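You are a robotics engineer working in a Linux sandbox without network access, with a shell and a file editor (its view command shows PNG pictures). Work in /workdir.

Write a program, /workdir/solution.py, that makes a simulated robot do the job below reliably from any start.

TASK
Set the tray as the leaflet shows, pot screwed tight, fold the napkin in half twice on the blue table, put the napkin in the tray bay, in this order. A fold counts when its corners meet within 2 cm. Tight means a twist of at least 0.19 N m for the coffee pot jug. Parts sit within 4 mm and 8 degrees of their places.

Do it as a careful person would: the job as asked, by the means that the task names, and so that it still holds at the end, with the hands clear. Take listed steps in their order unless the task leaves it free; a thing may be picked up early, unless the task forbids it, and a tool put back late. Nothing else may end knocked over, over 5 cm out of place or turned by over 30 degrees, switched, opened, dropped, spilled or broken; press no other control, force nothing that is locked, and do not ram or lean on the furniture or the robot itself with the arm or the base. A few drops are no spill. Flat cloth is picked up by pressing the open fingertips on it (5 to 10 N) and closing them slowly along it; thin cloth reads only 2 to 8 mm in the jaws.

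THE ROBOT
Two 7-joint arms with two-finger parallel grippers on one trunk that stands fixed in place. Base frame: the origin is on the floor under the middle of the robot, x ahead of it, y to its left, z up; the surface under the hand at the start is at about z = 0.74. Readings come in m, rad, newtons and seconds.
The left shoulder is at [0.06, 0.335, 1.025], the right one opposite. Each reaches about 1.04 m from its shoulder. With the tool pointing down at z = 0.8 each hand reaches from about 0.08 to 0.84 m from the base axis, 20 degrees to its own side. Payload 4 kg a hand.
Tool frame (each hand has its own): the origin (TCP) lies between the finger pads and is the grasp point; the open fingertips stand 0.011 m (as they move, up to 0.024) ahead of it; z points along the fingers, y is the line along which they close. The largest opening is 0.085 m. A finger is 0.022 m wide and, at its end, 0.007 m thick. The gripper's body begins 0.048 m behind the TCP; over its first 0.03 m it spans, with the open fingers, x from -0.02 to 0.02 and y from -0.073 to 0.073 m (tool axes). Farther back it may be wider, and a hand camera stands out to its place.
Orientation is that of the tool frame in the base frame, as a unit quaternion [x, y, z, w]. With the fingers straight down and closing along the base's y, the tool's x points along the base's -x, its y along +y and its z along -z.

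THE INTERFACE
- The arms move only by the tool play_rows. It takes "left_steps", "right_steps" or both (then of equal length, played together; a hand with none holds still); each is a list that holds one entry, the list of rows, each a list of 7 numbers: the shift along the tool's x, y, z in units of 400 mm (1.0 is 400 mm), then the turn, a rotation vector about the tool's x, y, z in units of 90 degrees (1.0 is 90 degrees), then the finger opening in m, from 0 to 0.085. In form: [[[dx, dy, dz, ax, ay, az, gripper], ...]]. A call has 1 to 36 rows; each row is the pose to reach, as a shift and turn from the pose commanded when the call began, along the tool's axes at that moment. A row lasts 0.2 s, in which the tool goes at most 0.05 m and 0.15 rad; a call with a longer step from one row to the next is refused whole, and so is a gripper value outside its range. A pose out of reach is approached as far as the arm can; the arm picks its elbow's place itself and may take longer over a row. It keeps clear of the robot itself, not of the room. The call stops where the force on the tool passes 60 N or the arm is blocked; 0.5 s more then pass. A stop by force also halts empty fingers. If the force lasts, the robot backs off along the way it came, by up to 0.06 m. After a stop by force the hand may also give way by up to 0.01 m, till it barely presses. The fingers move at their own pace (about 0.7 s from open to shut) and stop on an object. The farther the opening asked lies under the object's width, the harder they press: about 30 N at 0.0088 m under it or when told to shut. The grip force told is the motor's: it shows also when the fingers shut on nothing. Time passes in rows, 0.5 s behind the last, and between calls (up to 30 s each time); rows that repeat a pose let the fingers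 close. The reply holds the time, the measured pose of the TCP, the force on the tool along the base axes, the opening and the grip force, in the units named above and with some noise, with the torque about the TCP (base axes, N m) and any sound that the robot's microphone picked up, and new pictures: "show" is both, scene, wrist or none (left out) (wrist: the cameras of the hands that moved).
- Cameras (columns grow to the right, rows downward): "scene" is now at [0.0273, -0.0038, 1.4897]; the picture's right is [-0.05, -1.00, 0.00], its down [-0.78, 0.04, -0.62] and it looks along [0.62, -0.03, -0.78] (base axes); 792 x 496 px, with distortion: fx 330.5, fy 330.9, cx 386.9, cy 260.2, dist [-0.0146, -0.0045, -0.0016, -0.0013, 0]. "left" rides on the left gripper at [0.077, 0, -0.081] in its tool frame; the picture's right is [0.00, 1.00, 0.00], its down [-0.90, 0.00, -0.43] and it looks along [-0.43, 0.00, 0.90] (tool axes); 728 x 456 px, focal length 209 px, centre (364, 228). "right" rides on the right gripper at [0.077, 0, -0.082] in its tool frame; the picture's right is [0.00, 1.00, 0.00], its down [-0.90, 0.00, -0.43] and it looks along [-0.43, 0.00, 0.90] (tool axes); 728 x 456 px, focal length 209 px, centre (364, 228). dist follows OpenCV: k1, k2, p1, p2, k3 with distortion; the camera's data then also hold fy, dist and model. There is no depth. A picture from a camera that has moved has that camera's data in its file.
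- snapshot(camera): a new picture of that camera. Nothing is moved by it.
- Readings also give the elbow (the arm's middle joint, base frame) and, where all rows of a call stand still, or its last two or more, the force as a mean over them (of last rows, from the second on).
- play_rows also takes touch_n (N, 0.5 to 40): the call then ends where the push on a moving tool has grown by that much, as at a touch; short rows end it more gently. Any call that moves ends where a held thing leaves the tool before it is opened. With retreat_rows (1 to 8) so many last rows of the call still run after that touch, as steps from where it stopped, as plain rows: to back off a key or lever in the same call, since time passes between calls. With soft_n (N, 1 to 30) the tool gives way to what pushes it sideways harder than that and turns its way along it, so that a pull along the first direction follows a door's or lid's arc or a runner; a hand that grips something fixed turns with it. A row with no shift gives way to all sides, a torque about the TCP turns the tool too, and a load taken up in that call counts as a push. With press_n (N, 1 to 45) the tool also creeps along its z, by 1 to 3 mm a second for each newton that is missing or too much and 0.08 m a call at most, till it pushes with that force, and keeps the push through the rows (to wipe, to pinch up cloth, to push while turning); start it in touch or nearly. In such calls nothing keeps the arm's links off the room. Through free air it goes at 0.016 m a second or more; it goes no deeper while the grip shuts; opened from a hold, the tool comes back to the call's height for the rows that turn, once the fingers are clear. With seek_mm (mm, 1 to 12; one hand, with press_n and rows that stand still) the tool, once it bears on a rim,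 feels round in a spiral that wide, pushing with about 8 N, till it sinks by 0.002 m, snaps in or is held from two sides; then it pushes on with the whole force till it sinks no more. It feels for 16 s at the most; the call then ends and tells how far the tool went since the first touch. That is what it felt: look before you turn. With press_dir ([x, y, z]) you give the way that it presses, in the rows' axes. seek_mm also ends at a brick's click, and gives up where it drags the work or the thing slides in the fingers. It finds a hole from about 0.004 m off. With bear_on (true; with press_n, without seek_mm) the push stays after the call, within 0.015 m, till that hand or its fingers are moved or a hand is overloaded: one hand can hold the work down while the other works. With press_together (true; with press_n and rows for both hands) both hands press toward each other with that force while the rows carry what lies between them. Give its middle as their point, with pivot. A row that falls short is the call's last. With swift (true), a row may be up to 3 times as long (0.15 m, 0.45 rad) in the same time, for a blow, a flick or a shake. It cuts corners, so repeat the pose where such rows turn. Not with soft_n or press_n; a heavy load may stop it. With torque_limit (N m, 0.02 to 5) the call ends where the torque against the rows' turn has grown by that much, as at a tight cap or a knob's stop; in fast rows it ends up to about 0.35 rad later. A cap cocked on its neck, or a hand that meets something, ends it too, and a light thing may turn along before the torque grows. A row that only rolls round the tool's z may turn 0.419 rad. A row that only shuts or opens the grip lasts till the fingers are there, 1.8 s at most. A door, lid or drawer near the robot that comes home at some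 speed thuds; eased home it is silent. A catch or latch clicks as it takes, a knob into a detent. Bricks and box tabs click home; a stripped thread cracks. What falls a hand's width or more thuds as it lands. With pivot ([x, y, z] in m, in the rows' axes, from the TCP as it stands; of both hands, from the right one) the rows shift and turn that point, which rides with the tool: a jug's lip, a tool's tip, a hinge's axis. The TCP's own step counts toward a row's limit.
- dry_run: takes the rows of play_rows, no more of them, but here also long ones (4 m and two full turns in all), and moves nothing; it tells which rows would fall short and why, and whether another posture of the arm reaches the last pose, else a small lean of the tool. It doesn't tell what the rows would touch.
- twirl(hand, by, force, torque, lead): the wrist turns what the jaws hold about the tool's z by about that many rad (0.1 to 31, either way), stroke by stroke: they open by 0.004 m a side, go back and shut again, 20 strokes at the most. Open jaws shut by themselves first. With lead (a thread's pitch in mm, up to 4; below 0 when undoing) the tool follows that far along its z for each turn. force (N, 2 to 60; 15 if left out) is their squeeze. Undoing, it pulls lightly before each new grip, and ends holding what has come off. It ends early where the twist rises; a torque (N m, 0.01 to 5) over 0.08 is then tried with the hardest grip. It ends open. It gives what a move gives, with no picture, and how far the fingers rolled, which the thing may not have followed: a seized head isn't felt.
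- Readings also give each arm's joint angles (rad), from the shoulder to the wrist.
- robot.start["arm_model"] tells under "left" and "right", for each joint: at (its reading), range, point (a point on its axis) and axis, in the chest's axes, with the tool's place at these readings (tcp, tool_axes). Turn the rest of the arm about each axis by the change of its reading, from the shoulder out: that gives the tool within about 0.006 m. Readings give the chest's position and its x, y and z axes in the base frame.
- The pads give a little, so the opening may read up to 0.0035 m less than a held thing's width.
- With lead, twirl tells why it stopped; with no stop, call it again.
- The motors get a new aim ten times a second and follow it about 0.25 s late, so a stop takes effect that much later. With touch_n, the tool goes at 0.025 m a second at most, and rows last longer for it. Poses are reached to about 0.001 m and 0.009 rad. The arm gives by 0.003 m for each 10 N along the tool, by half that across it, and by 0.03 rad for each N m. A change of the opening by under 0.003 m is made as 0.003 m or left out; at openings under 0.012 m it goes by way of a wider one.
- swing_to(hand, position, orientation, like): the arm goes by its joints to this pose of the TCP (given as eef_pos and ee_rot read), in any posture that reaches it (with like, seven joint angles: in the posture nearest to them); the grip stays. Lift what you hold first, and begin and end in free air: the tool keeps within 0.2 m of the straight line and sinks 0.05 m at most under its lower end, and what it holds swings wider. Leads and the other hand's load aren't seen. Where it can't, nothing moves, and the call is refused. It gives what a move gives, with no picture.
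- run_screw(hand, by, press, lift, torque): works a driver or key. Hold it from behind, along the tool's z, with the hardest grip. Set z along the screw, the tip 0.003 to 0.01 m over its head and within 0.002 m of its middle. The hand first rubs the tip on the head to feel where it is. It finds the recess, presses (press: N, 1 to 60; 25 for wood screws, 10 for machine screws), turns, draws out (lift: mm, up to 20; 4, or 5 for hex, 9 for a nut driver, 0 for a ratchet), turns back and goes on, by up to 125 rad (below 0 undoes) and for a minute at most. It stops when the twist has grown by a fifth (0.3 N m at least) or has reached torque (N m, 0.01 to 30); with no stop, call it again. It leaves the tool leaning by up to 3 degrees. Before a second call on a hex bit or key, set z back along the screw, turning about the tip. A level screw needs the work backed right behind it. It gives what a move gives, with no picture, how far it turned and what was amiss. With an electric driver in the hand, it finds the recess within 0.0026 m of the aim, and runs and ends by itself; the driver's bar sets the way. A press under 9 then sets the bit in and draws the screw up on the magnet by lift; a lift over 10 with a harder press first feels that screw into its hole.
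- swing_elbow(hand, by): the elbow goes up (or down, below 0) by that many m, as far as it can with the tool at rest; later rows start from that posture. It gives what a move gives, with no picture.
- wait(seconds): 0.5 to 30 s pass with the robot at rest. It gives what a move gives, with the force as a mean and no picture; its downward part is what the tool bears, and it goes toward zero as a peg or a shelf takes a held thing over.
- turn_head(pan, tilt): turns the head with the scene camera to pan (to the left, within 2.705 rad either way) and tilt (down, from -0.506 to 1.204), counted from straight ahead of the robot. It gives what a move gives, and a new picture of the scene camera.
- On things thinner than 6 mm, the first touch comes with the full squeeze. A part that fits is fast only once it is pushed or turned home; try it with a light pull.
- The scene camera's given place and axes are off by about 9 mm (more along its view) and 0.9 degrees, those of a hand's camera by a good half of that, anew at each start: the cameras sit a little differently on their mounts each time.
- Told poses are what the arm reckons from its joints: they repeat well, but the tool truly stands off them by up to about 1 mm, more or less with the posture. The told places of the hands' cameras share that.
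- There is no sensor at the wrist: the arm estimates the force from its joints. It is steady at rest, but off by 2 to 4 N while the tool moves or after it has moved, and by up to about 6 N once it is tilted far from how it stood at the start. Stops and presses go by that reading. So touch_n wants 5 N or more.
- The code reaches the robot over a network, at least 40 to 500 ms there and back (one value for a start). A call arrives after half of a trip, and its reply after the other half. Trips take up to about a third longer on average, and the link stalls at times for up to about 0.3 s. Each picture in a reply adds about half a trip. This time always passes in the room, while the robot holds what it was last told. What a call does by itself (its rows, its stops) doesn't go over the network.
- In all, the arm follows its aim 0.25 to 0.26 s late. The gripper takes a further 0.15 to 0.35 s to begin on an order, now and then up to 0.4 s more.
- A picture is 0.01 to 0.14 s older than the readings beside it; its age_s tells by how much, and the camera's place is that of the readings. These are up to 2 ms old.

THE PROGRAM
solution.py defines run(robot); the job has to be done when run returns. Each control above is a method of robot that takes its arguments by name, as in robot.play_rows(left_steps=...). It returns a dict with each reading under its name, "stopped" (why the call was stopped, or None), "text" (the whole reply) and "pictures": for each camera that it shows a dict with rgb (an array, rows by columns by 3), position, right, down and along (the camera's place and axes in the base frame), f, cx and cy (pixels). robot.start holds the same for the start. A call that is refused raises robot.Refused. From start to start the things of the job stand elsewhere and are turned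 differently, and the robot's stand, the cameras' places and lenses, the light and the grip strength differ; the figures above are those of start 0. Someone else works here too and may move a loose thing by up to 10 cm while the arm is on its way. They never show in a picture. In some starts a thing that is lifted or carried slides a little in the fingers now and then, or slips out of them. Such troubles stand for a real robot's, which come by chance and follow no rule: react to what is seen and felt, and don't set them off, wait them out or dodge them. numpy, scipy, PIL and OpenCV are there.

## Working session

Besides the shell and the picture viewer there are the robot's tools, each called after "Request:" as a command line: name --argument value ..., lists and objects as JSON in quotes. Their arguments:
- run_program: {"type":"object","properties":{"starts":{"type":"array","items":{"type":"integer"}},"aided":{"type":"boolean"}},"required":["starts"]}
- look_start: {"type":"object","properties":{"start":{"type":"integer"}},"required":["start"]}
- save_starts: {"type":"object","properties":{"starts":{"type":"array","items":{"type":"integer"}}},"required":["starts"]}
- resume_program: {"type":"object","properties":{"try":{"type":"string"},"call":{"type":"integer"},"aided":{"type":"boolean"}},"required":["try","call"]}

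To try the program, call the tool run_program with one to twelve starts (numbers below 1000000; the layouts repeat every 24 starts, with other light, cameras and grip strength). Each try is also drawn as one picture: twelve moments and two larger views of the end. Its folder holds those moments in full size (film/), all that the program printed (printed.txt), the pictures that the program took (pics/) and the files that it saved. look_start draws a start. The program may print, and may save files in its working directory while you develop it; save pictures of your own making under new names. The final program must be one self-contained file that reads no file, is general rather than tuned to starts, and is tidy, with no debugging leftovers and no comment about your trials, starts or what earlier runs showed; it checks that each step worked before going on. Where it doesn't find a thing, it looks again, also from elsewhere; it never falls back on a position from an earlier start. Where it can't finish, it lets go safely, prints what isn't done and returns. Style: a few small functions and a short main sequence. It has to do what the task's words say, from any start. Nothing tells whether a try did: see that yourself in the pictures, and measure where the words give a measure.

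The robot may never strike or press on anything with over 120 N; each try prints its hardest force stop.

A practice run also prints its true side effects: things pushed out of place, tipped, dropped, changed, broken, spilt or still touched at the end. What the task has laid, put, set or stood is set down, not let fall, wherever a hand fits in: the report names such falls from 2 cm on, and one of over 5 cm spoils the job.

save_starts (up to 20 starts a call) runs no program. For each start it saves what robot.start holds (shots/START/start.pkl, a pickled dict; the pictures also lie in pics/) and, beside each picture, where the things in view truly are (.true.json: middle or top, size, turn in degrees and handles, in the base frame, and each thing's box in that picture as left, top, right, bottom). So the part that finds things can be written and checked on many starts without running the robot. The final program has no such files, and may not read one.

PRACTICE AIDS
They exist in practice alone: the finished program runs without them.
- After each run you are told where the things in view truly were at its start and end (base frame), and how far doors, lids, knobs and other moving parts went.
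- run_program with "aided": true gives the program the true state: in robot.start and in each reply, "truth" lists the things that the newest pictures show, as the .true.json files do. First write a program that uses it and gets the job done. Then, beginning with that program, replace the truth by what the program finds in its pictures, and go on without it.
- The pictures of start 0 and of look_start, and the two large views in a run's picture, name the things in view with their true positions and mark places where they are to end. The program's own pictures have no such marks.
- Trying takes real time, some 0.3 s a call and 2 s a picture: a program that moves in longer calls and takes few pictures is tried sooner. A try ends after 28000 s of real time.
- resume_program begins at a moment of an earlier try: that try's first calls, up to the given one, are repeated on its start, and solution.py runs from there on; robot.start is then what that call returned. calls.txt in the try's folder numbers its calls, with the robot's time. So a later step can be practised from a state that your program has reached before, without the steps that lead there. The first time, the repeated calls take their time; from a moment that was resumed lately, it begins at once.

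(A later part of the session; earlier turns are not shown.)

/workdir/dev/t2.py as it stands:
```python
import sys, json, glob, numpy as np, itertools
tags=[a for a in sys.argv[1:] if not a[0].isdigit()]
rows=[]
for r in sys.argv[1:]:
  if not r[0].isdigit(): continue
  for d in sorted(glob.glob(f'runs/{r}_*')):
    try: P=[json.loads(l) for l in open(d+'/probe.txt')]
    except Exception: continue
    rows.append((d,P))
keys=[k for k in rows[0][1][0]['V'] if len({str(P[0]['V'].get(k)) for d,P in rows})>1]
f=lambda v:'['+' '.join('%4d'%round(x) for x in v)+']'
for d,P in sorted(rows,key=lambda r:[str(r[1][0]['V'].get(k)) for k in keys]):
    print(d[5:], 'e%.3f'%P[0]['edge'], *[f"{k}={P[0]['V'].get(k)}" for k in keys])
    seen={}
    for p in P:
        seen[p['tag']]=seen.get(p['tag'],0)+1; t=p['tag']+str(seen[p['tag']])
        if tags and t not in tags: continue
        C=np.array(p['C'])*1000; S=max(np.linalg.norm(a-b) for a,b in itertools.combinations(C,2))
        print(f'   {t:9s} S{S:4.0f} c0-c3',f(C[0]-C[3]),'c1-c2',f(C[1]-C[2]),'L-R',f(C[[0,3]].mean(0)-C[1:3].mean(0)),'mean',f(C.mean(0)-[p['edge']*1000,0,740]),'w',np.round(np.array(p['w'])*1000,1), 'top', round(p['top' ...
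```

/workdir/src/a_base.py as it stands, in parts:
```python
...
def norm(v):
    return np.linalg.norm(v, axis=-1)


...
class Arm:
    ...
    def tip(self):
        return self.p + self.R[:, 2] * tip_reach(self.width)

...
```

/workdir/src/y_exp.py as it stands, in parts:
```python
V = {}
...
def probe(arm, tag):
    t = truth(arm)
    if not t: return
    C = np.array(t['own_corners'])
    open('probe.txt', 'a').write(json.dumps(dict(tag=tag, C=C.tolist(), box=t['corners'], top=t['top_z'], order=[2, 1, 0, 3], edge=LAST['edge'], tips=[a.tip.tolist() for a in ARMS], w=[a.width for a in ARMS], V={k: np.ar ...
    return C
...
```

```bash
cd /workdir && cat > dev/t9.py <<'E'
import sys, json, glob, numpy as np, collections
f=lambda v:'['+' '.join('%3d'%round(x) for x in v)+']'
R=[]
for r in sys.argv[1:]:
  for d in sorted(glob.glob(f'runs/{r}_*')):
    try: P=[json.loads(l) for l in open(d+'/probe.txt')]
    except Exception: continue
    seen=collections.Counter(); Q={}
    for p in P: seen[p['tag']]+=1; Q[p['tag']+str(seen[p['tag']])]=p
    if 'flip1' not in Q or 'pat2' not in Q: continue
    C=np.array(Q['flip1']['C'])*1000; b0=np.array(Q['scoop1']['C'])[1:3].mean(0)*1000; m=C[1:3].mean(0)
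    ln=np.array(Q['flip1']['box'])[:,1].max()*1000-m[1]
    s=f"{d[5:8]} {d[-4:]} tot{2*ln+m[1]-b0[1]:4.0f} sl{m[1]-b0[1]:3.0f} top{Q['flip1']['top']*1000-740:3.0f}"
    for t in ('scoop1','flip1','let_go2','pat1','scoop2','pat2'):
        if t not in Q: s+=' -'; continue
        C=np.array(Q[t]['C'])*1000; m=C[1:3].mean(0)
        s+=' |'+(f(C[0]-C[3]) if t=='scoop1' else f(C[0]-m)+f(C[3]-m))
    R.append((C[0,1]-C[3,1],s))
for _,s in sorted(R): print(s)
E
python dev/t9.py 059 064 069 073 074
```

```text
074 1229 tot 268 sl -1 top 38 |[ -6   3   8] |[ 13  16  40][ 18  14  33] |[ 19 -10  10][ 38 -10   8] |[ 17  -4   4][ 39 -12   4] |[ 14 -12   0][ 30 -22  -2] |[ 16  -8   3][142 170   0]
073 1205 tot 290 sl -2 top 48 |[ -2  12   0] |[ -2   9  26][  0  14  26] |[ 12 -15   6][  7   3  22] |[ 13 -20   3][  5   2   9] |[ 14 -20  11][  0  -2   4] |[  8 -20   0][  2   5   6]
069 1243 tot 264 sl -2 top 44 |[ -5   7   8] |[ 12  14  46][ 17  14  40] |[ -5 -10   8][  9 -10  18] |[  4 -28  -4][ 10 -16  12] |[  4 -24  23][  2 -14  16] |[ -6 -28   0][ -6  -6   3]
073 1210 tot 280 sl -4 top 41 |[ -5   4   8] |[  4  20  44][  9  18  36] |[  6 -14   2][  0   4   6] |[  6 -14   3][ -2   4   6] |[  6 -13  10][ -4   1   6] |[  1 -16   0][ -4   5   4]
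073 1227 tot 272 sl -2 top 43 |[ -5   8   8] |[  6  10  46][ 12  12  40] |[  7  -8   4][ 13  -4  20] |[  9 -14   4][  7  -4   9] |[  8 -19  10][ -2  -5   9] |[  8 -18   0][ -3   2   2]
064 1227 tot 268 sl  1 top 42 |[ -6   4   9] |[ 18   8  44][ 24   6  35] |[  0 -11  -2][  8 -14   8] |[  0 -22  -6][  3 -14   4] |[ 10 -18   4][  0  -9  16] |[  0 -20   2][ -6   0   4]
074 1258 tot 264 sl -2 top 37 |[ -4   7   6] |[ 10  12  40][ 14  13  36] |[ 17 -26   1][ 22 -16   2] |[ 15 -26   1][ 20 -17   2] |[ 16 -35  14][ 20 -16  12] |[ 14 -34   0][ 14 -16   8]
059 1171 tot 290 sl -2 top 39 |[ -7   4  10] |[  7  15  42][ 15  13  32] |[ -5  -2   2][  5   5  10] |[ -5  -4   1][  4   4   9] |[ -3  -8  12][  0  -1   4] |[ -6 -10   0][ -1   8   5]
073 1229 tot 283 sl -3 top 40 |[ -6   6   7] |[  4  17  43][  8  17  37] |[  4 -10   2][  6  -1   8] |[  4 -11   4][  6  -1   8] |[  6 -14   9][  4  -6   5] |[  3 -16   0][  3   1   4]
073 1243 tot 274 sl-12 top 39 |[ -7   4  10] |[ -2  25  43][  4  24  34] |[-10   6   9][  0   6  12] |[ -5  -8   0][  0   4   7] |[ -4 -10  14][ -4   0   7] |[ -8 -13   0][ -6   4   4]
064 1210 tot 280 sl -2 top 42 |[ -5   4   7] |[ 10  19  44][ 14  17  38] |[  2  -8   6][  4   3  10] |[  1  -8   6][  3   3   9] |[  2 -10  10][  2  -2   4] |[ -1  -9   0][  1   7   5]
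073 1219 tot 291 sl-19 top 40 |[ -5   8   7] |[  2  27  46][  7  28  38] |[ -6  13   8][  2  11  12] |[ -4   1   2][  0   9   8] |[ -5  -2   9][ -5   4   5] |[ -8  -4   0][ -7  12   3]
074 1227 tot 282 sl -8 top 44 |[ -6   3   9] |[ 12  22  48][ 18  18  39] |[ 18 -16   4][ 14  -7   6] |[ 18 -16   4][ 14  -9   6] |[ 10 -24   6][  6 -12   8] |[ 13 -22  -1][  6  -6   3]
069 1253 tot 282 sl  4 top 40 |[ -9   4  12] |[ 12  10  47][ 18   8  36] |[  6  -4   4][ 14   2  12] |[  8  -4   4][ 14   2  10] |[  6 -11   6][  8  -5   0] |[  2 -10   1][ 10   4   9]
069 1210 tot 281 sl -3 top 45 |[ -7   3  10] |[ 10  18  48][ 16  15  40] |[  2 -10   2][  6  -1  10] |[  2 -10   1][  6  -2  10] |[  2 -12  11][  3  -6   6] |[ -4 -12   1][  0   1   5]
069 1227 tot 266 sl -2 top 46 |[ -4   8   7] |[ 14  12  48][ 19  14  40] |[ -4  -6   3][  6  -7  14] |[ -1 -16   2][  5 -14  16] |[  6 -20  20][  2 -14  16] |[ -7 -24   2][ -2 -14   4]
074 1210 tot 277 sl -8 top 42 |[ -6   4   8] |[ 16  22  44][ 21  20  38] |[  4   3  16][ 12  -2  18] |[  8 -12   8][ 14 -10  20] |[  8 -18  10][ 12 -16   8] |[  6 -18   0][  9  -8   4]
059 2026 tot 262 sl  0 top 40 |[ -6   6   8] |[ 14  12  40][ 19  12  34] |[ -8  -4  17][  2  -7  26] |[ -2  -7   0][ -3 -12  16] |[ 10  -8  -2][ -8  -6  20] |[ 16 -10   0][ -6   0  11]
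073 1253 tot 288 sl  1 top 41 |[ -6   4  11] |[ 10  34  44][ 12  22  34] |[ -7   2   4][  5   2  13] |[ -4   0  -2][  4   2  10] |[ -5  -2  10][  2  -2   4] |[ -6  -3   1][  4   5   7]
059 2021 tot 284 sl  1 top 34 |[ -5   4   7] |[  9  18  36][ 13  16  31] |[ -4   4   9][  0   4  11] |[ -4   4   9][ -1   4  11] |[ -5   0   7][ -2  -2   7] |[ -8  -2   0][ -3   2   5]
073 1251 tot 288 sl  4 top 45 |[ -6   6  10] |[  8  12  46][ 16  14  36] |[  7  -4  20][ 14   3  28] |[  4   0   6][ 10   4  12] |[  1  -4   4][  4  -4   2] |[  0  -2   0][  6   2   6]
074 1218 tot 276 sl  6 top 43 |[ -5   6   9] |[ 17  10  44][ 24  10  36] |[ 15 -10  14][ 22  -4  20] |[ 12  -4   4][ 18  -2   8] |[  8 -12   2][ 12 -12   1] |[ 10  -6   2][ 18  -2   8]
059 2019 tot 274 sl  3 top 43 |[ -6   6  10] |[ 10   6  46][ 18   8  37] |[ -2  -4  13][  8   0  19] |[ -4  -1   6][  6   1  11] |[ -6  -5  10][  0  -6   8] |[ -7  -4   2][  2  -2   6]
059 2050 tot 262 sl-14 top 40 |[ -6   6   7] |[  7  22  41][ 12  21  34] |[-10   9   8][ -2   7  15] |[-10  10  -2][ -6   6  10] |[-12   4   8][-14   6   8] |[-14   8   0][-13  10   4]
069 1251 tot 282 sl  4 top 45 |[ -7   2  11] |[ 14  12  48][ 22  10  39] |[ -2   1  13][ 10   0  17] |[ -2   2   6][  8   1   9] |[ -5  -2   8][  3  -6   6] |[ -6  -2   2][  4  -1   8]
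069 1275 tot 282 sl  2 top 42 |[ -5   4   9] |[ 16  12  44][ 22  10  36] |[ -2   0  18][ 11   0  22] |[ -5   4  10][  7   2  16] |[ -6   0   8][  3  -4   6] |[ -6   2   4][  4   2  12]
074 1219 tot 276 sl  2 top 41 |[ -5   7   7] |[ 12  10  44][ 18  12  37] |[ 10  -3  12][ 16  -2  20] |[  9  -1   4][ 14  -2   8] |[  6  -6   1][  7  -8   3] |[  6  -4   0][ 10  -4   4]
073 1234 tot 280 sl -1 top 29 |[ -6   9   7] |[  0  10  36][  6  12  30] |[  5  -4   8][  9  -2  20] |[  3   2   8][  7  -2  14] |[ -1  -2   6][  3  -7   8] |[ -2  -1   3][  2  -2   8]
064 1219 tot 271 sl  6 top 40 |[ -6   6   7] |[ 15   8  42][ 21   8  36] |[ -2  -2  18][ 10  -4  22] |[ -2   2   8][  8  -3  12] |[ -4   0   6][  4  -8   6] |[ -6  -1   1][  4  -3   6]
069 1203 tot 272 sl  3 top 47 |[ -7   2  11] |[ 14  13  49][ 20   9  39] |[ -4  -2  14][ 10   0  18] |[ -4   2   6][  8  -2  10] |[ -6  -1  10][  4  -7   6] |[ -8   0   6][  3  -2  10]
059 1162 tot 273 sl -7 top 42 |[ -7   6  10] |[ 12  18  45][ 19  18  36] |[ -2   2  21][  8   4  27] |[ -6   6   6][  2   6  12] |[ -6   3   4][ -2  -3   6] |[ -9   5   1][ -2   2   4]
069 1219 tot 282 sl  1 top 44 |[ -5  11   7] |[ 11  18  50][ 17  14  44] |[ -4  10  13][  4   6  20] |[ -3  10   4][  4   4  10] |[ -6   2   5][  0  -4   8] |[ -6   4   2][ -1   1   6]
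073 1203 tot 282 sl -0 top 41 |[ -6   1  11] |[  4  16  44][ 12  12  34] |[ -5   6  10][  4   2  12] |[ -5   6   7][  2   2  10] |[ -8   2   8][ -2  -2  10] |[ -9   6   0][ -4   2   4]
074 1234 tot 282 sl  3 top 39 |[ -8   4  10] |[  8  13  41][ 16  12  31] |[  8   0   8][ 11  -1  14] |[  7   2   2][ 10  -1   6] |[  4  -4   1][  6  -8   5] |[  2  -1   0][  6  -4   6]
059 2034 tot 269 sl  4 top 41 |[ -5   5   9] |[ 11   4  43][ 18   4  34] |[ -6  -6  13][  6  -4  19] |[ -7  -1   8][  4  -5  14] |[ -6   0  10][  2  -6   8] |[-11   0   0][ -2  -4   2]
069 1234 tot 276 sl  2 top 39 |[ -6   3   9] |[ 12  15  42][ 18  13  34] |[ -2   6  20][ 12  -2  18] |[ -4   6   4][ 10  -2   8] |[ -6   0   8][  4  -8   6] |[ -6   0   0][  6  -4   4]
059 2035 tot 271 sl  4 top 42 |[ -6   5   9] |[ 12  10  44][ 18  10  38] |[  4   4  16][ 16  -4  13] |[  3   4   6][ 14  -4  10] |[  1  -2   2][ 11 -11   2] |[ -1   1   2][ 10  -4   9]
064 1205 tot 264 sl -6 top 39 |[ -6   5   7] |[  8  16  43][ 14  14  36] |[ -9   4  11][  0   2  19] |[-10   6   2][ -4   2   6] |[ -8   3  10][ -2  -4  10] |[-12   2   0][ -6  -3   3]
064 1218 tot 264 sl -6 top 43 |[ -5   7   8] |[ 11  16  47][ 16  18  39] |[ -6   1  15][  2   3  21] |[-10   6   3][ -2   3   8] |[-10   2   9][ -2  -5  11] |[-14   4   0][ -7  -1   3]
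064 1234 tot 272 sl  4 top 41 |[ -6   5   8] |[ 14   9  44][ 20   9  36] |[  9   0  14][ 17  -4  18] |[  7   2   4][ 16  -5   8] |[  4  -4   1][ 10 -12   4] |[  3   2   3][  8  -4   7]
069 1258 tot 282 sl  4 top 36 |[ -6   4   8] |[  8  11  38][ 15   9  30] |[ -2   8   2][  8   0   6] |[ -2   8   2][  8   0   6] |[ -6   2   5][  4  -6   6] |[ -4   2   0][  6  -4   4]
073 1258 tot 268 sl  2 top 42 |[ -5   5   6] |[  6  12  44][ 11  10  38] |[  6  -1   8][  7  -5  10] |[  4   1   4][  6  -6   6] |[  2  -4   2][  4 -10  10] |[  2  -2   2][  4  -6   4]
074 1205 tot 271 sl -6 top 30 |[ -3  10   3] |[  5  14  35][  8  16  32] |[  2  -2  10][  8  -2  16] |[ -3   6   4][  3   0   8] |[ -5   2   4][  1  -6  10] |[ -6   4   0][  0  -1   4]
074 1203 tot 269 sl  4 top 41 |[ -5   5   9] |[ 12   8  44][ 18   6  36] |[ 10 -10   8][ 20  -9  12] |[  2  -4   1][ 18 -10   4] |[  1  -8   8][ 11 -16   8] |[ -2  -4   0][ 11 -12   6]
074 1243 tot 272 sl  1 top 40 |[ -6   5   9] |[ 12  10  42][ 18  10  34] |[ 12  -8   4][ 20  -8  14] |[  4  -2   4][ 18 -10   6] |[  2  -4   4][ 12 -14   4] |[  2  -2   0][ 12 -10   4]
064 1229 tot 274 sl  4 top 37 |[ -7   4   8] |[ 16   9  38][ 20   7  32] |[  2   2  14][ 12  -6  11] |[  0   5   4][ 12  -8   4] |[ -1  -2   5][  8 -14   8] |[  0  -3   2][ 10 -11   6]
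069 1205 tot 286 sl -8 top 34 |[ -6   3   8] |[  0  22  38][  6  20  30] |[ -6  16  18][  6   8  11] |[ -8  18   5][  4   6   6] |[-13  12   2][  0  -2   4] |[-11  15   0][  0   7   4]
064 1203 tot 263 sl  6 top 39 |[ -6   6   9] |[ 10   0  40][ 17   0  32] |[ -2 -10  10][  8 -10  14] |[ -4  -4   6][  6 -12   5] |[ -3  -4   9][  6 -16  12] |[ -6  -3   0][  6 -12   2]
074 1253 tot 270 sl -0 top 39 |[ -6   6   7] |[ 12  16  42][ 18  14  34] |[ 10  -1   6][ 18  -1  12] |[  8   3   5][ 19  -6   4] |[  5  -2   0][ 17 -14   4] |[  6   3   2][ 16  -9   3]
069 1229 tot 268 sl  4 top 40 |[ -5   6   6] |[ 12  10  42][ 18  10  37] |[ 10  -3   5][ 13  -6   9] |[  9  -2   2][ 13 -14   4] |[  6  -7   2][ 12 -19  11] |[  6  -3   0][ 12 -18   2]
074 1251 tot 266 sl -5 top 39 |[ -6   3  10] |[  8  16  42][ 16  14  34] |[  6  14   6][ 12  -2   6] |[  6  12   6][ 10  -4   8] |[  0   6  -4][  6  -8   6] |[  2  14   2][  5   0   2]
```

```bash
cd /workdir && cat > dev/t8.py <<'E'
import sys, json, glob, numpy as np, itertools
from scipy.optimize import minimize
def load(runs):
  L=[]
  for r in runs:
    for d in sorted(glob.glob(f'runs/{r}_*')):
      try: P=[json.loads(l) for l in open(d+'/probe.txt')]
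      except Exception: continue
      q=[p for p in P if p['tag']=='pat']
      if len(q)==2 and np.ptp(q[1]['C'],axis=0).max()<0.1: L.append([q[0]['C'],q[1]['C']])
  return np.array(L)*1000
def S(C): return np.linalg.norm(C[...,:,None,:]-C[...,None,:,:],axis=-1).max((-1,-2))
def apply(C,p):
    x0,dl,tx,ty=p
    return C+np.array([[(x0-dl)/2+tx,dl/2+ty,0],[(x0+dl)/2,-dl/2,0],[-(x0+dl)/2,dl/2,0],[-(x0-dl)/2+tx,-dl/2+ty,0]])
N=np.random.default_rng(0).normal(0,1.5,(200,1,4,3))*[1,1,0]
for runs in (['059','064','069'],['073'],['074'],['059','064','069','073','074']):
  L=load(runs); print(runs,len(L))
  def risk(p,k): return (1/(1+np.exp(-(S(apply(L[:,k],p)+N)-20)/1.5))).mean()
  for name,p in [('as is',np.zeros(4))]+[(n,minimize(lambda p:w*risk(p,0)+risk(p,1),[5,3,0,3],method='Nelder-Mead',options=dict(xatol=.2,fatol=1e-4,initial_simplex=np.array([5,3,0,3])+np.r_[np.zeros((1,4)),3*np.eye(4)])).x) for n,w in (('bay',0),('both',.5))]:
    print(' ',name,np.round(p,1),'risk table %.2f bay %.2f'%(risk(p,0),risk(p,1)),np.sort(S(apply(L[:,1],p)).round().astype(int))[-14:])
E
python dev/t8.py
```

```text
['059', '064', '069'] 28
  as is [0. 0. 0. 0.] risk table 0.29 bay 0.27 [16 17 17 18 18 18 18 19 20 21 23 26 28 30]
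  bay [4.4 0.4 1.8 2.1] risk table 0.28 bay 0.22 [13 13 14 16 16 16 17 19 20 21 22 25 27 29]
  both [ 5.3 -0.1 -0.8  1.7] risk table 0.22 bay 0.23 [12 14 14 14 16 17 18 19 20 22 23 25 27 31]
['073'] 11
  as is [0. 0. 0. 0.] risk table 0.22 bay 0.34 [10 11 12 12 14 17 17 20 22 23 26]
  bay [1.4 5.1 2.  2.7] risk table 0.25 bay 0.19 [10 13 15 15 15 16 16 18 18 18 21]
  both [ 1.4  4.3 -0.3  2.4] risk table 0.16 bay 0.21 [10 11 13 15 15 17 17 18 18 18 22]
['074'] 11
  as is [0. 0. 0. 0.] risk table 0.62 bay 0.45 [10 13 16 17 17 18 20 21 23 27 40]
  bay [ 5.  -2.1 -6.7  3.7] risk table 0.29 bay 0.23 [ 7  7 10 10 11 13 14 17 18 23 35]
  both [ 4.8 -1.5 -8.3  3.4] risk table 0.27 bay 0.24 [ 7  7 11 11 11 12 15 18 18 23 35]
['059', '064', '069', '073', '074'] 50
  as is [0. 0. 0. 0.] risk table 0.34 bay 0.32 [20 20 21 21 22 23 23 23 26 26 27 28 30 40]
  bay [ 4.1  0.9 -1.3  2.8] risk table 0.28 bay 0.27 [19 19 20 21 22 22 22 24 25 26 26 26 29 38]
  both [ 4.9  0.6 -2.9  2. ] risk table 0.25 bay 0.27 [19 19 20 22 22 23 23 25 26 26 27 27 30 38]
```

```bash
cd /workdir && cat > dev/t10.py <<'E'
import sys, json, glob, numpy as np
f=lambda v:'['+' '.join('%3d'%round(x) for x in v)+']'
for r in sys.argv[1:]:
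  A=[]
  for d in sorted(glob.glob(f'runs/{r}_*')):
    try: P=[json.loads(l) for l in open(d+'/probe.txt')]
    except Exception: continue
    k=[i for i,p in enumerate(P) if p['tag'] in('look','flip')]
    if not k: continue
    p=P[k[-1]]; tip=np.array(p['tips'][1])*1000*[1,1,0]+[0,0,740]; s=d[5:8]+' '+d[-4:]+' tip-edge%3.0f'%(tip[0]-p['edge']*1000); row=[]
    for q in P[k[-1]:k[-1]+3]:
        C=np.array(q['C'])*1000; s+=' |'+q['tag'][:4]+f(C[0]-tip)+f(C[3]-tip)+f(C[1:3].mean(0)-tip); row=np.r_[C[0]-tip,C[3]-tip,C[1:3].mean(0)-tip]
    print(s); A.append(row)
  print(np.round(np.mean(A,0),1),np.round(np.std(A,0),1))
E
python dev/t10.py 075 064; rm -f v/m.png; ls runs/075_start1203/pics | tr '\n' ' '
```

```text
075 1203 tip-edge  8 |look[-20  -2  43][-13  -1  35][-31 -14  -2] |let_[-35 -16   9][-24  -9  16][-31 -15  -4] |pat[-37 -13   3][-27  -9  10][-31 -16  -5]
075 1205 tip-edge  6 |look[-16   2  35][-11   0  28][-26 -15  -4] |let_[-23 -10  16][-18 -11  14][-26 -15  -3] |pat[-25 -12   8][-20 -12   8][-26 -15  -3]
075 1210 tip-edge -2 |look[-18  -3  42][-13  -1  37][-29  58 -86] |let_[-37  -9  -9][-31 -15  -2][-17  62 -98] |pat[-37  -9  -9][-31 -15  -2][-17  62 -98]
075 1218 tip-edge 10 |look[-18  -7  41][-13  -6  34][-29 -24  -5] |let_[-34 -18  13][-22 -14  14][-29 -24  -4] |pat[-38 -11   4][-25 -15   6][-29 -24  -4]
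075 1219 tip-edge  4 |look[-20  -5  40][-14  -4  34][-31 -18 -26] |let_[-36 -21   6][-28 -22  13][-25 -17 -35] |pat[-37 -23   3][-29 -24  11][-26 -17 -35]
075 1227 tip-edge -6 |look[-20  -5  43][-14  -4  36][-22  -6 -44] |let_[-36 -18 -14][-29 -16  -1][-12  -5 -56] |pat[-35 -19 -19][-29 -17  -5][ -7  -6 -58]
075 1229 tip-edge -5 |look[-18  -1  39][-12  -2  31][-21  -5 -20] |let_[-30 -15   5][-23 -19   6][-19  -6 -23] |pat[-30 -16   5][-23 -20   6][-19  -6 -22]
075 1234 tip-edge 10 |look[-18   0  40][-12  -1  32][-31 -18  -3] |let_[-34  -5   4][-22 -17   3][-30 -18  -3] |pat[-34  -6   1][-22 -19   2][-30 -18  -4]
075 1243 tip-edge -1 |look[-18  -5  39][-12  -5  32][-29 -20  -4] |let_[-35 -17   4][-26 -18  11][-15 -21 -25] |pat[-35 -17   0][-26 -19   8][-14 -21 -25]
075 1253 tip-edge 16 |look[ -8  18  31][ -7  13  29][-21 -21   1] |let_[-21  -8  15][-19   0  18][-21 -21   2] |pat[-23  -9   2][-21  -3  10][-21 -21   1]
[-33.1 -13.6  -0.2 -25.3 -15.4   5.4 -22.1  -8.2 -25.4] [ 5.1  5.   7.5  3.6  5.7  5.1  7.3 24.2 30.1]
064 1203 tip-edge  8 |flip[-18  -8  39][-11  -7  30][-28  -8  -2] |let_[-31 -19   7][-21 -18  12][-29  -9  -2] |pat[-33 -13   3][-23 -21   2][-29  -9  -3]
064 1205 tip-edge  8 |flip[-19  -1  39][-13  -3  32][-27 -18  -4] |let_[-37 -14   6][-28 -15  14][-28 -18  -5] |pat[-37 -12  -3][-31 -15   1][-27 -18  -6]
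064 1210 tip-edge  8 |flip[-18   0  42][-13  -2  35][-28 -19  -2] |let_[-25 -27   1][-23 -16   5][-27 -19  -4] |pat[-26 -27   1][-24 -16   4][-27 -19  -5]
064 1218 tip-edge 10 |flip[-18  -4  43][-13  -3  35][-29 -21  -4] |let_[-36 -20  10][-27 -18  16][-30 -21  -5] |pat[-38 -15  -3][-30 -18   2][-29 -21  -6]
064 1219 tip-edge  9 |flip[-20  -4  40][-14  -3  34][-35 -11  -2] |let_[-36 -13   8][-24 -15  12][-34 -11 -10] |pat[-37 -10  -1][-26 -15   4][-34 -12  -8]
064 1227 tip-edge 11 |flip[-20  -8  42][-14  -9  33][-37 -15  -2] |let_[-37 -26  -8][-29 -29   2][-37 -15  -6] |pat[-36 -36 -16][-33 -29  -6][-36 -14 -10]
064 1229 tip-edge  9 |flip[-17   0  37][-12  -2  31][-32  -9  -2] |let_[-30  -7  12][-21 -15   9][-32  -9  -2] |pat[-32  -4   2][-21 -17   3][-32  -9  -2]
064 1234 tip-edge 10 |flip[-19  -2  41][-13  -2  34][-33 -11  -2] |let_[-24 -11  10][-16 -15  14][-33 -11  -4] |pat[-26  -9   1][-17 -16   4][-33 -11  -4]
[-33.2 -15.8  -2.  -25.7 -18.4   1.8 -31.  -14.1  -5.4] [4.5 9.8 5.7 5.1 4.4 3.1 3.1 4.5 2.8]
000_left.json 000_left.png 000_right.json 000_right.png 000_scene.json 000_scene.png 010_left.json 010_left.png 014_left.json 014_left.png 025_right.json 025_right.png 031_right.json 031_right.png 036_right.json 036_right.png 039_right.json 039_right.png 040_right.json 040_right.png 043_right.json 043_right.png 046_right.json 046_right.png 049_right.json 049_right.png 052_right.json 052_right.png 055_right.json 055_right.png 059_right.json 059_right.png 066_right.json 066_right.png 067_right.json 067_right.png 
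```

```bash
cd /workdir && cat src/y_mid.py | sed -n 1,200p | grep -v "^$" | tail -45; python dev/t2.py 071 2>&1 | cut -c1-250 | head -20; ls runs/071_*/film | head -14
```

```text
    C = probe(right, 'scoop0'); a, b = level(C[[0, 3]].mean(0)), level(C[1:3].mean(0))
    mid, across = (a + b) / 2, unit(a - b); ahead = np.cross(across, UP)
    spot, R = mid + V['depth'] * ahead + V['py'] * across, frame(ahead, -V['llean'] * ahead)
    right.go(level(spine, 0.92) - 0.115 * X - 0.15 * Y, frame(Y, 0.25 * Y))
    right.swing(level(spine, 0.87) - 0.17 * X - 0.05 * Y, sideways(V['head'], -1, V['lean']), like=[0.4, 1.1, -0.9, 1.7, 1.7, 1.1, 2.7])
    move({left: by_tips([left.tip + 0.03 * UP], R, 0.042) + by_tips(spot + 0.86 * UP, R, 0.042)})
    shot('left')
    if V['first'] == 'pinch': ok = pinch({left: (spot, R)}); probe(right, 'pinched')
    scoop(right, table.edge, mid[1] + V['dy'], V['head'], -1, 2)
    shot('left')
    if V['first'] != 'pinch': ok = pinch({left: (spot, R)}); probe(right, 'pinched')
    shot('right', 'scene')
    arms = [left, right]; span = level(left.tip - right.tip)
    log('span', span, left.width, right.width)
    hang = V['hang']
    hoist(arms, 0.1 * UP - 0.02 * Y, 0 * X, 5)
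    start = np.array([table.edge + V['x2'], V['y2'], TABLE + hang + 0.04])
    move({right: by_tips(start + V['dz'] * UP, right.R, 0), left: by_tips(start + span * [1, V['keep'], 0] + V['taut'] * X + V['ly'] * Y, left.R, 0)}, step=0.025)
    probe(right, 'hung'); shot('scene')
    last = V['last']; first = left.tip[2] - TABLE
    curve = np.r_[line([0, first], [0.01, hang + 0.008], 2), line([0.01, hang + 0.008], [0.055, hang - 0.016], 5),
                  line([0.055, hang - 0.016], [sweep_of(hang, last) + V['more'], last], 12)]
    share = np.clip((np.arange(1, 20) - 2) / 17, 0, 1)[:, None]
    move({left: by_tips(level(left.tip, TABLE) + curve @ [Y, UP], turn(-V['lroll'] * share * X) @ left.R, 0),
          right: by_tips(level(right.tip, TABLE) + curve @ [Y, UP] + (V['dz'] * (1 - share) + V['rz'] * share) * UP + V['ry'] * share * Y, turn(-V['roll'] * share * right.R[:, 2]) @ right.R, 0)})
    probe(right, 'laid'); shot('scene', 'left'); log('laid', left.width, right.width)
    if V['exit']:
        move({right: by_tips([*[right.tip] * 3, *line(right.tip, right.tip - 0.035 * X + V['exit'] * UP, 5)], right.R, 0.012)}); probe(right, 'exit')
    let_go(arms, V['w'])
    left.go(np.array([0.55, 0.4, 0.95]), facing(0, 0.1))
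    right.go(np.array([table.edge + 0.05, V['y2'], 0.92]), frame(Y, 0.25 * Y)); probe(right, 'pat')
    return find_napkin([right], spine)
V.update(adv=0.006, lean=0.6, head=0.1, w=0.024, bay=0, pics=0, x1=0, depth=0.122, py=0, llean=0.1, first='scoop', dy=0, hang=0.129, x2=0.008, y2=0.03, dz=0, keep=0, taut=0, ly=0,
         last=0.008, more=0, lroll=0, roll=1.57, rz=0.006, ry=0, exit=0)
for _n in ('let_go', 'scoop'): spy_on(_n)
ARMS = []
def run(robot):
    d = dice(robot); pick = lambda *a: a[d.integers(len(a))]
    exec(PLAN)
    robot = Spy(robot); left, right = Arm(robot, 'left'), Arm(robot, 'right'); log(V); ARMS.extend([left, right])
    try:
        table = Table(robot); LAST['edge'] = table.edge
        right.unwind(); fold_napkin(left, right, table)
        if V.get('bay'): right.go(right.p + 0.1 * UP); put_in_bay(right, table)
    except Failed as e: print('FAILED', e)
071_start1229 e0.354 first=pinch roll=0
   let_go1   S 307 c0-c3 [  -6    5    1] c1-c2 [  -4    4    5] L-R [   1  302    1] mean [ -19  158   -6] w [24.4 24. ] top 14
   scoop01   S 307 c0-c3 [  -6    5    1] c1-c2 [  -4    4    5] L-R [   1  302    1] mean [ -19  158   -6] w [24.4 24. ] top 14
   pinched1  S 304 c0-c3 [  -4    8    1] c1-c2 [  -2    2    0] L-R [   0  299    0] mean [   2  156    1] w [ 4.8 24. ] top 19
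   scoop1    S 302 c0-c3 [  -6    8    1] c1-c2 [  -2    3    0] L-R [  -4  296    0] mean [   2  155    1] w [4.8 2. ] top 19
   hung1     S  85 c0-c3 [ -16   23    1] c1-c2 [  -8   -2   13] L-R [ -13   70    6] mean [ -21   16   56] w [1.5 2. ] top 184
   laid1     S  93 c0-c3 [ -15    6  -17] c1-c2 [  -6    8    0] L-R [ -32   74   -8] mean [ -11   90   -3] w [1.5 2. ] top 25
   let_go2   S  91 c0-c3 [ -11    6  -21] c1-c2 [  -7    7    0] L-R [ -29   74  -10] mean [ -10   89   -4] w [23.5 24. ] top 24
   pat1      S  91 c0-c3 [ -11    6  -21] c1-c2 [  -7    7    0] L-R [ -29   74  -10] mean [ -10   89   -4] w [23.5 24. ] top 24
071_start1210 e0.405 first=pinch roll=1.57
   let_go1   S 310 c0-c3 [  -4    8    1] c1-c2 [  -4    8    5] L-R [  17  302    8] mean [ -13  168   -2] w [24.  24.5] top 18
   scoop01   S 310 c0-c3 [  -4    8    1] c1-c2 [  -4    8    5] L-R [  17  302    8] mean [ -13  168   -2] w [24.  24.5] top 18
   pinched1  S 309 c0-c3 [  -1   10    1] c1-c2 [  -4    7    0] L-R [  12  300    0] mean [   6  166    1] w [ 2.7 24.5] top 19
   scoop1    S 309 c0-c3 [  -2   11    1] c1-c2 [  -4    8    1] L-R [  12  300    0] mean [   6  165    2] w [2.7 2. ] top 18
   hung1     S  92 c0-c3 [  -8    5   -3] c1-c2 [  -3   -2   10] L-R [ -14   86    4] mean [ -22   29   56] w [2. 2.] top 184
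   laid1     S  67 c0-c3 [ -13    1   -5] c1-c2 [   0    6   12] L-R [  -8   62  -12] mean [ -21   67    1] w [2. 2.] top 125
   let_go2   S  61 c0-c3 [ -14    8  -15] c1-c2 [  -2    6    2] L-R [   4   50  -14] mean [ -24   54  -17] w [24. 24.] top 44
   pat1      S  61 c0-c3 [ -14    8  -15] c1-c2 [  -2    6    2] L-R [   4   50  -14] mean [ -24   54  -17] w [24. 24.] top 44
071_start1219 e0.405 first=pinch roll=1.57
   let_go1   S 306 c0-c3 [  -7    6    1] c1-c2 [  -5    4    2] L-R [   4  301    6] mean [ -19  164   -9] w [24.2 24.2] top 13
runs/071_start1203/film:
00_0s.png
01_8s.png
02_20s.png
03_27s.png
04_43s.png
05_52s.png
06_69s.png
07_75s.png
08_90s.png
09_94s.png
10_103s.png
11_105s.png
```

```bash
cd /workdir; python dev/t2.py 071 2>&1 | grep -E "^071|hung|pat1|pinched" | cut -c1-150
```

```text
071_start1229 e0.354 first=pinch roll=0
   pinched1  S 304 c0-c3 [  -4    8    1] c1-c2 [  -2    2    0] L-R [   0  299    0] mean [   2  156    1] w [ 4.8 24. ] top 19
   hung1     S  85 c0-c3 [ -16   23    1] c1-c2 [  -8   -2   13] L-R [ -13   70    6] mean [ -21   16   56] w [1.5 2. ] top 184
   pat1      S  91 c0-c3 [ -11    6  -21] c1-c2 [  -7    7    0] L-R [ -29   74  -10] mean [ -10   89   -4] w [23.5 24. ] top 24
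071_start1210 e0.405 first=pinch roll=1.57
   pinched1  S 309 c0-c3 [  -1   10    1] c1-c2 [  -4    7    0] L-R [  12  300    0] mean [   6  166    1] w [ 2.7 24.5] top 19
   hung1     S  92 c0-c3 [  -8    5   -3] c1-c2 [  -3   -2   10] L-R [ -14   86    4] mean [ -22   29   56] w [2. 2.] top 184
   pat1      S  61 c0-c3 [ -14    8  -15] c1-c2 [  -2    6    2] L-R [   4   50  -14] mean [ -24   54  -17] w [24. 24.] top 44
071_start1219 e0.405 first=pinch roll=1.57
   pinched1  S 307 c0-c3 [  -3    9    1] c1-c2 [  -3    5    0] L-R [   5  300    0] mean [   0  162    1] w [ 2.7 24.2] top 29
   hung1     S  79 c0-c3 [ -20   24    7] c1-c2 [  -6    2   14] L-R [ -11   61    4] mean [ -32   30   62] w [2. 2.] top 185
   pat1      S  48 c0-c3 [ -16   21  -10] c1-c2 [   1    5    1] L-R [  -4   33   -4] mean [ -25   75   -2] w [24.2 24.2] top 55
071_start1205 e0.354 first=scoop roll=0
   pinched1  S 302 c0-c3 [   1    5    1] c1-c2 [   0    4    1] L-R [  -4  298    0] mean [  -2  162    2] w [2. 2.] top 34
   hung1     S  71 c0-c3 [ -17   30    2] c1-c2 [   2    0    5] L-R [  -8   54   -4] mean [ -20   24   57] w [2. 2.] top 188
   pat1      S  94 c0-c3 [  -9   10   -9] c1-c2 [   4   -1    1] L-R [ -22   84   -7] mean [ -13   98   -2] w [24.4 24.4] top 19
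071_start1218 e0.454 first=scoop roll=0
   pinched1  S 304 c0-c3 [  -5    8    1] c1-c2 [  -5    6    1] L-R [  -4  297    0] mean [  -4  160    2] w [2.1 2.1] top 24
   hung1     S  52 c0-c3 [ -16   25    1] c1-c2 [  -9    0    9] L-R [   0   38   -7] mean [ -15   17   57] w [1.7 2.1] top 185
   pat1      S  67 c0-c3 [ -26   16    0] c1-c2 [  -5   -2    1] L-R [  -6   56   -2] mean [   3   89    1] w [23.9 24.4] top 22
071_start1203 e0.454 first=scoop roll=1.57
   pinched1  S 305 c0-c3 [  -6    7    1] c1-c2 [  -5    4    2] L-R [   4  300    0] mean [  -5  160    2] w [6.5 2.4] top 24
   hung1     S  68 c0-c3 [ -27   50    4] c1-c2 [  -6    0    8] L-R [  -8   39   -5] mean [ -18   26   58] w [2. 2.] top 187
   pat1      S  55 c0-c3 [ -12   28  -22] c1-c2 [  -3  -23    0] L-R [  -8   24  -12] mean [ -13   70   -5] w [24.1 24.1] top 46
```

```bash
cd /workdir && cat > dev/t11.py <<'E'
import sys, json, glob, numpy as np, collections
G=collections.defaultdict(list)
for r in sys.argv[1:]:
  for d in sorted(glob.glob(f'runs/{r}_*')):
    try: P=[json.loads(l) for l in open(d+'/probe.txt')]
    except Exception: continue
    F=[p for p in P if p['tag']=='flip']; s=[p for p in P if p['tag']=='scoop']
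    if not F or not s: continue
    p=F[0]; C=np.array(p['C'])*1000; m=C[1:3].mean(0); b=np.array(s[0]['C'])[1:3].mean(0)*1000; V=p.get('V',{})
    cr=np.array(p['box'])[:,1].max()*1000; tip=np.array(p['tips'][1])*1000; t0=np.array(s[0]['tips'][1])*1000
    have=t0[1]-b[1]; used=(cr-m[1])+(cr-tip[1])
    key=' '.join(f"{k}={np.round(np.array(V[k][1] if k in('rise','roll','gone') else V[k],float)*(1 if k in ('lean','roll','gone','n') else 1000),2 if k in('lean','roll','gone') else 0).tolist()}".replace('.0,',',').replace(' ','') for k in ('rise','R','L','adv','lean')+tuple(k for k in('roll','gone','n','slack') if r>'075') if k in V)
    G[r+' '+key].append((have-used,m[1]-b[1],m[0]-b[0]))
for k,v in G.items():
    v=np.array(v); print(k,'\n     slack %.1f+-%.1f'%(v[:,0].mean(),v[:,0].std()),np.sort(v[:,0]).round().astype(int),'slide y %.1f+-%.1f x %.1f+-%.1f'%(v[:,1].mean(),v[:,1].std(),v[:,2].mean(),v[:,2].std()))
E
python dev/t11.py 059 062 063 064 065 066 067 068 069 072 073 074 075 2>&1 | cut -c1-200
```

```text
059  
     slack 27.2+-8.2 [12 18 26 28 29 30 34 40] slide y -1.3+-5.9 x -3.3+-2.0
062 R=[5,-1,14.0] L=[1,5,16.0] adv=1.0 lean=1.0 
     slack 26.1+-4.7 [19 24 27 29 33] slide y 0.1+-2.8 x -3.0+-1.5
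062 R=[5,-1,19.0] L=[1,5,16.0] adv=1.0 lean=1.0 
     slack 19.9+-5.4 [12 16 22 24 26] slide y 3.9+-2.5 x -2.8+-0.8
063 R=[0,0,18.0] L=[-2,5,16.0] adv=1.0 lean=0.8 
     slack 24.1+-9.0 [ 5 14 17 23 25 30 30 31 32 33] slide y -5.8+-6.5 x 0.2+-2.6
064  
     slack 32.0+-4.4 [25 26 31 32 34 34 35 39] slide y 0.9+-4.8 x -3.4+-2.1
065 rise=[0,40,75,95,95,20,0.0] R=[5,-1,14.0] L=[1,5,16.0] adv=6.0 lean=0.6 
     slack 25.9+-10.7 [10 22 33 39] slide y 2.2+-3.0 x -4.2+-1.7
066 rise=[0,40,75,95,95,20,0.0] R=[0,-6,14.0] L=[1,5,16.0] adv=1.0 lean=1.0 
     slack 24.9+-9.5 [15 19 21 27 42] slide y -0.8+-5.1 x -1.3+-2.3
066 rise=[0,40,75,95,95,20,0.0] R=[5,-1,14.0] L=[1,5,16.0] adv=6.0 lean=0.6 
     slack 29.8+-4.0 [23 28 30 32 35] slide y 3.6+-1.6 x -4.6+-1.2
067 rise=[0,35,60,65,60,10,0.0] R=[5,-1,14.0] L=[1,5,16.0] adv=6.0 lean=0.6 
     slack 21.3+-4.6 [13 18 23 23 25 26] slide y -6.9+-6.6 x -4.8+-0.5
067 rise=[0,40,70,80,78,14,0.0] R=[5,-1,14.0] L=[1,5,16.0] adv=6.0 lean=0.6 
     slack 24.6+-7.2 [15 21 29 34] slide y -4.5+-4.6 x -3.6+-1.0
068 rise=[0,40,72,87,86,16,0.0] R=[-2,-8,14.0] L=[1,5,16.0] adv=1.0 lean=1.0 
     slack 22.2+-7.9 [10 12 21 22 22 27 30 35] slide y 2.4+-2.8 x -2.8+-1.2
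068 rise=[0,40,72,87,86,16,0.0] R=[5,-5,14.0] L=[1,5,16.0] adv=1.0 lean=1.0 
     slack 17.5+-2.3 [15 16 17 21] slide y -9.6+-5.3 x 0.8+-2.3
069 rise=[0,40,72,88,87,17,0.0] R=[4,-1,19.0] L=[1,5,16.0] adv=6.0 lean=0.6 
     slack 27.2+-7.3 [20 21 22 22 29 37 39] slide y 0.5+-2.9 x -3.1+-1.6
069 rise=[0,40,72,88,87,17,0.0] R=[4,-1,14.0] L=[1,5,16.0] adv=6.0 lean=0.6 
     slack 24.9+-6.2 [17 22 22 28 35] slide y 0.6+-4.6 x -2.5+-1.9
072 rise=[0,40,74,84,84,17,0.0] R=[5,-1,14.0] L=[1,5,16.0] adv=6.0 lean=0.6 
     slack 27.5+-4.6 [20 21 24 26 26 26 29 29 31 31 31 37] slide y -0.8+-4.3 x -3.2+-1.4
073 rise=[0,40,74,84,84,17,0.0] R=[-3,-1,14.0] L=[-6,5,16.0] adv=6.0 lean=0.6 
     slack 21.4+-7.2 [10 15 19 20 23 30 32] slide y -4.7+-7.4 x -1.5+-2.0
073 rise=[0,40,74,84,84,17,0.0] R=[-3,-1,14.0] L=[1,5,16.0] adv=6.0 lean=0.6 
     slack 25.8+-9.7 [13 20 23 35 39] slide y -0.6+-1.8 x -2.1+-0.9
074 rise=[0,40,66,76,76,17,0.0] R=[4,-1,14.0] L=[1,5,16.0] adv=6.0 lean=0.6 
     slack 30.0+-4.7 [23 26 27 30 33 34 37] slide y -2.1+-4.4 x -2.7+-1.8
074 rise=[0,40,74,84,84,17,0.0] R=[4,-1,14.0] L=[1,5,16.0] adv=6.0 lean=0.6 
     slack 31.1+-5.5 [21 29 32 35 37] slide y -0.1+-3.9 x -2.4+-2.3
075 rise=[0,40,75,95,95,20,0.0] R=[5,-1,14.0] L=[1,5,16.0] adv=6.0 lean=0.6 
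     slack 28.3+-6.9 [14 24 25 26 28 28 31 33 33 41] slide y 1.7+-4.2 x -2.9+-1.5
```

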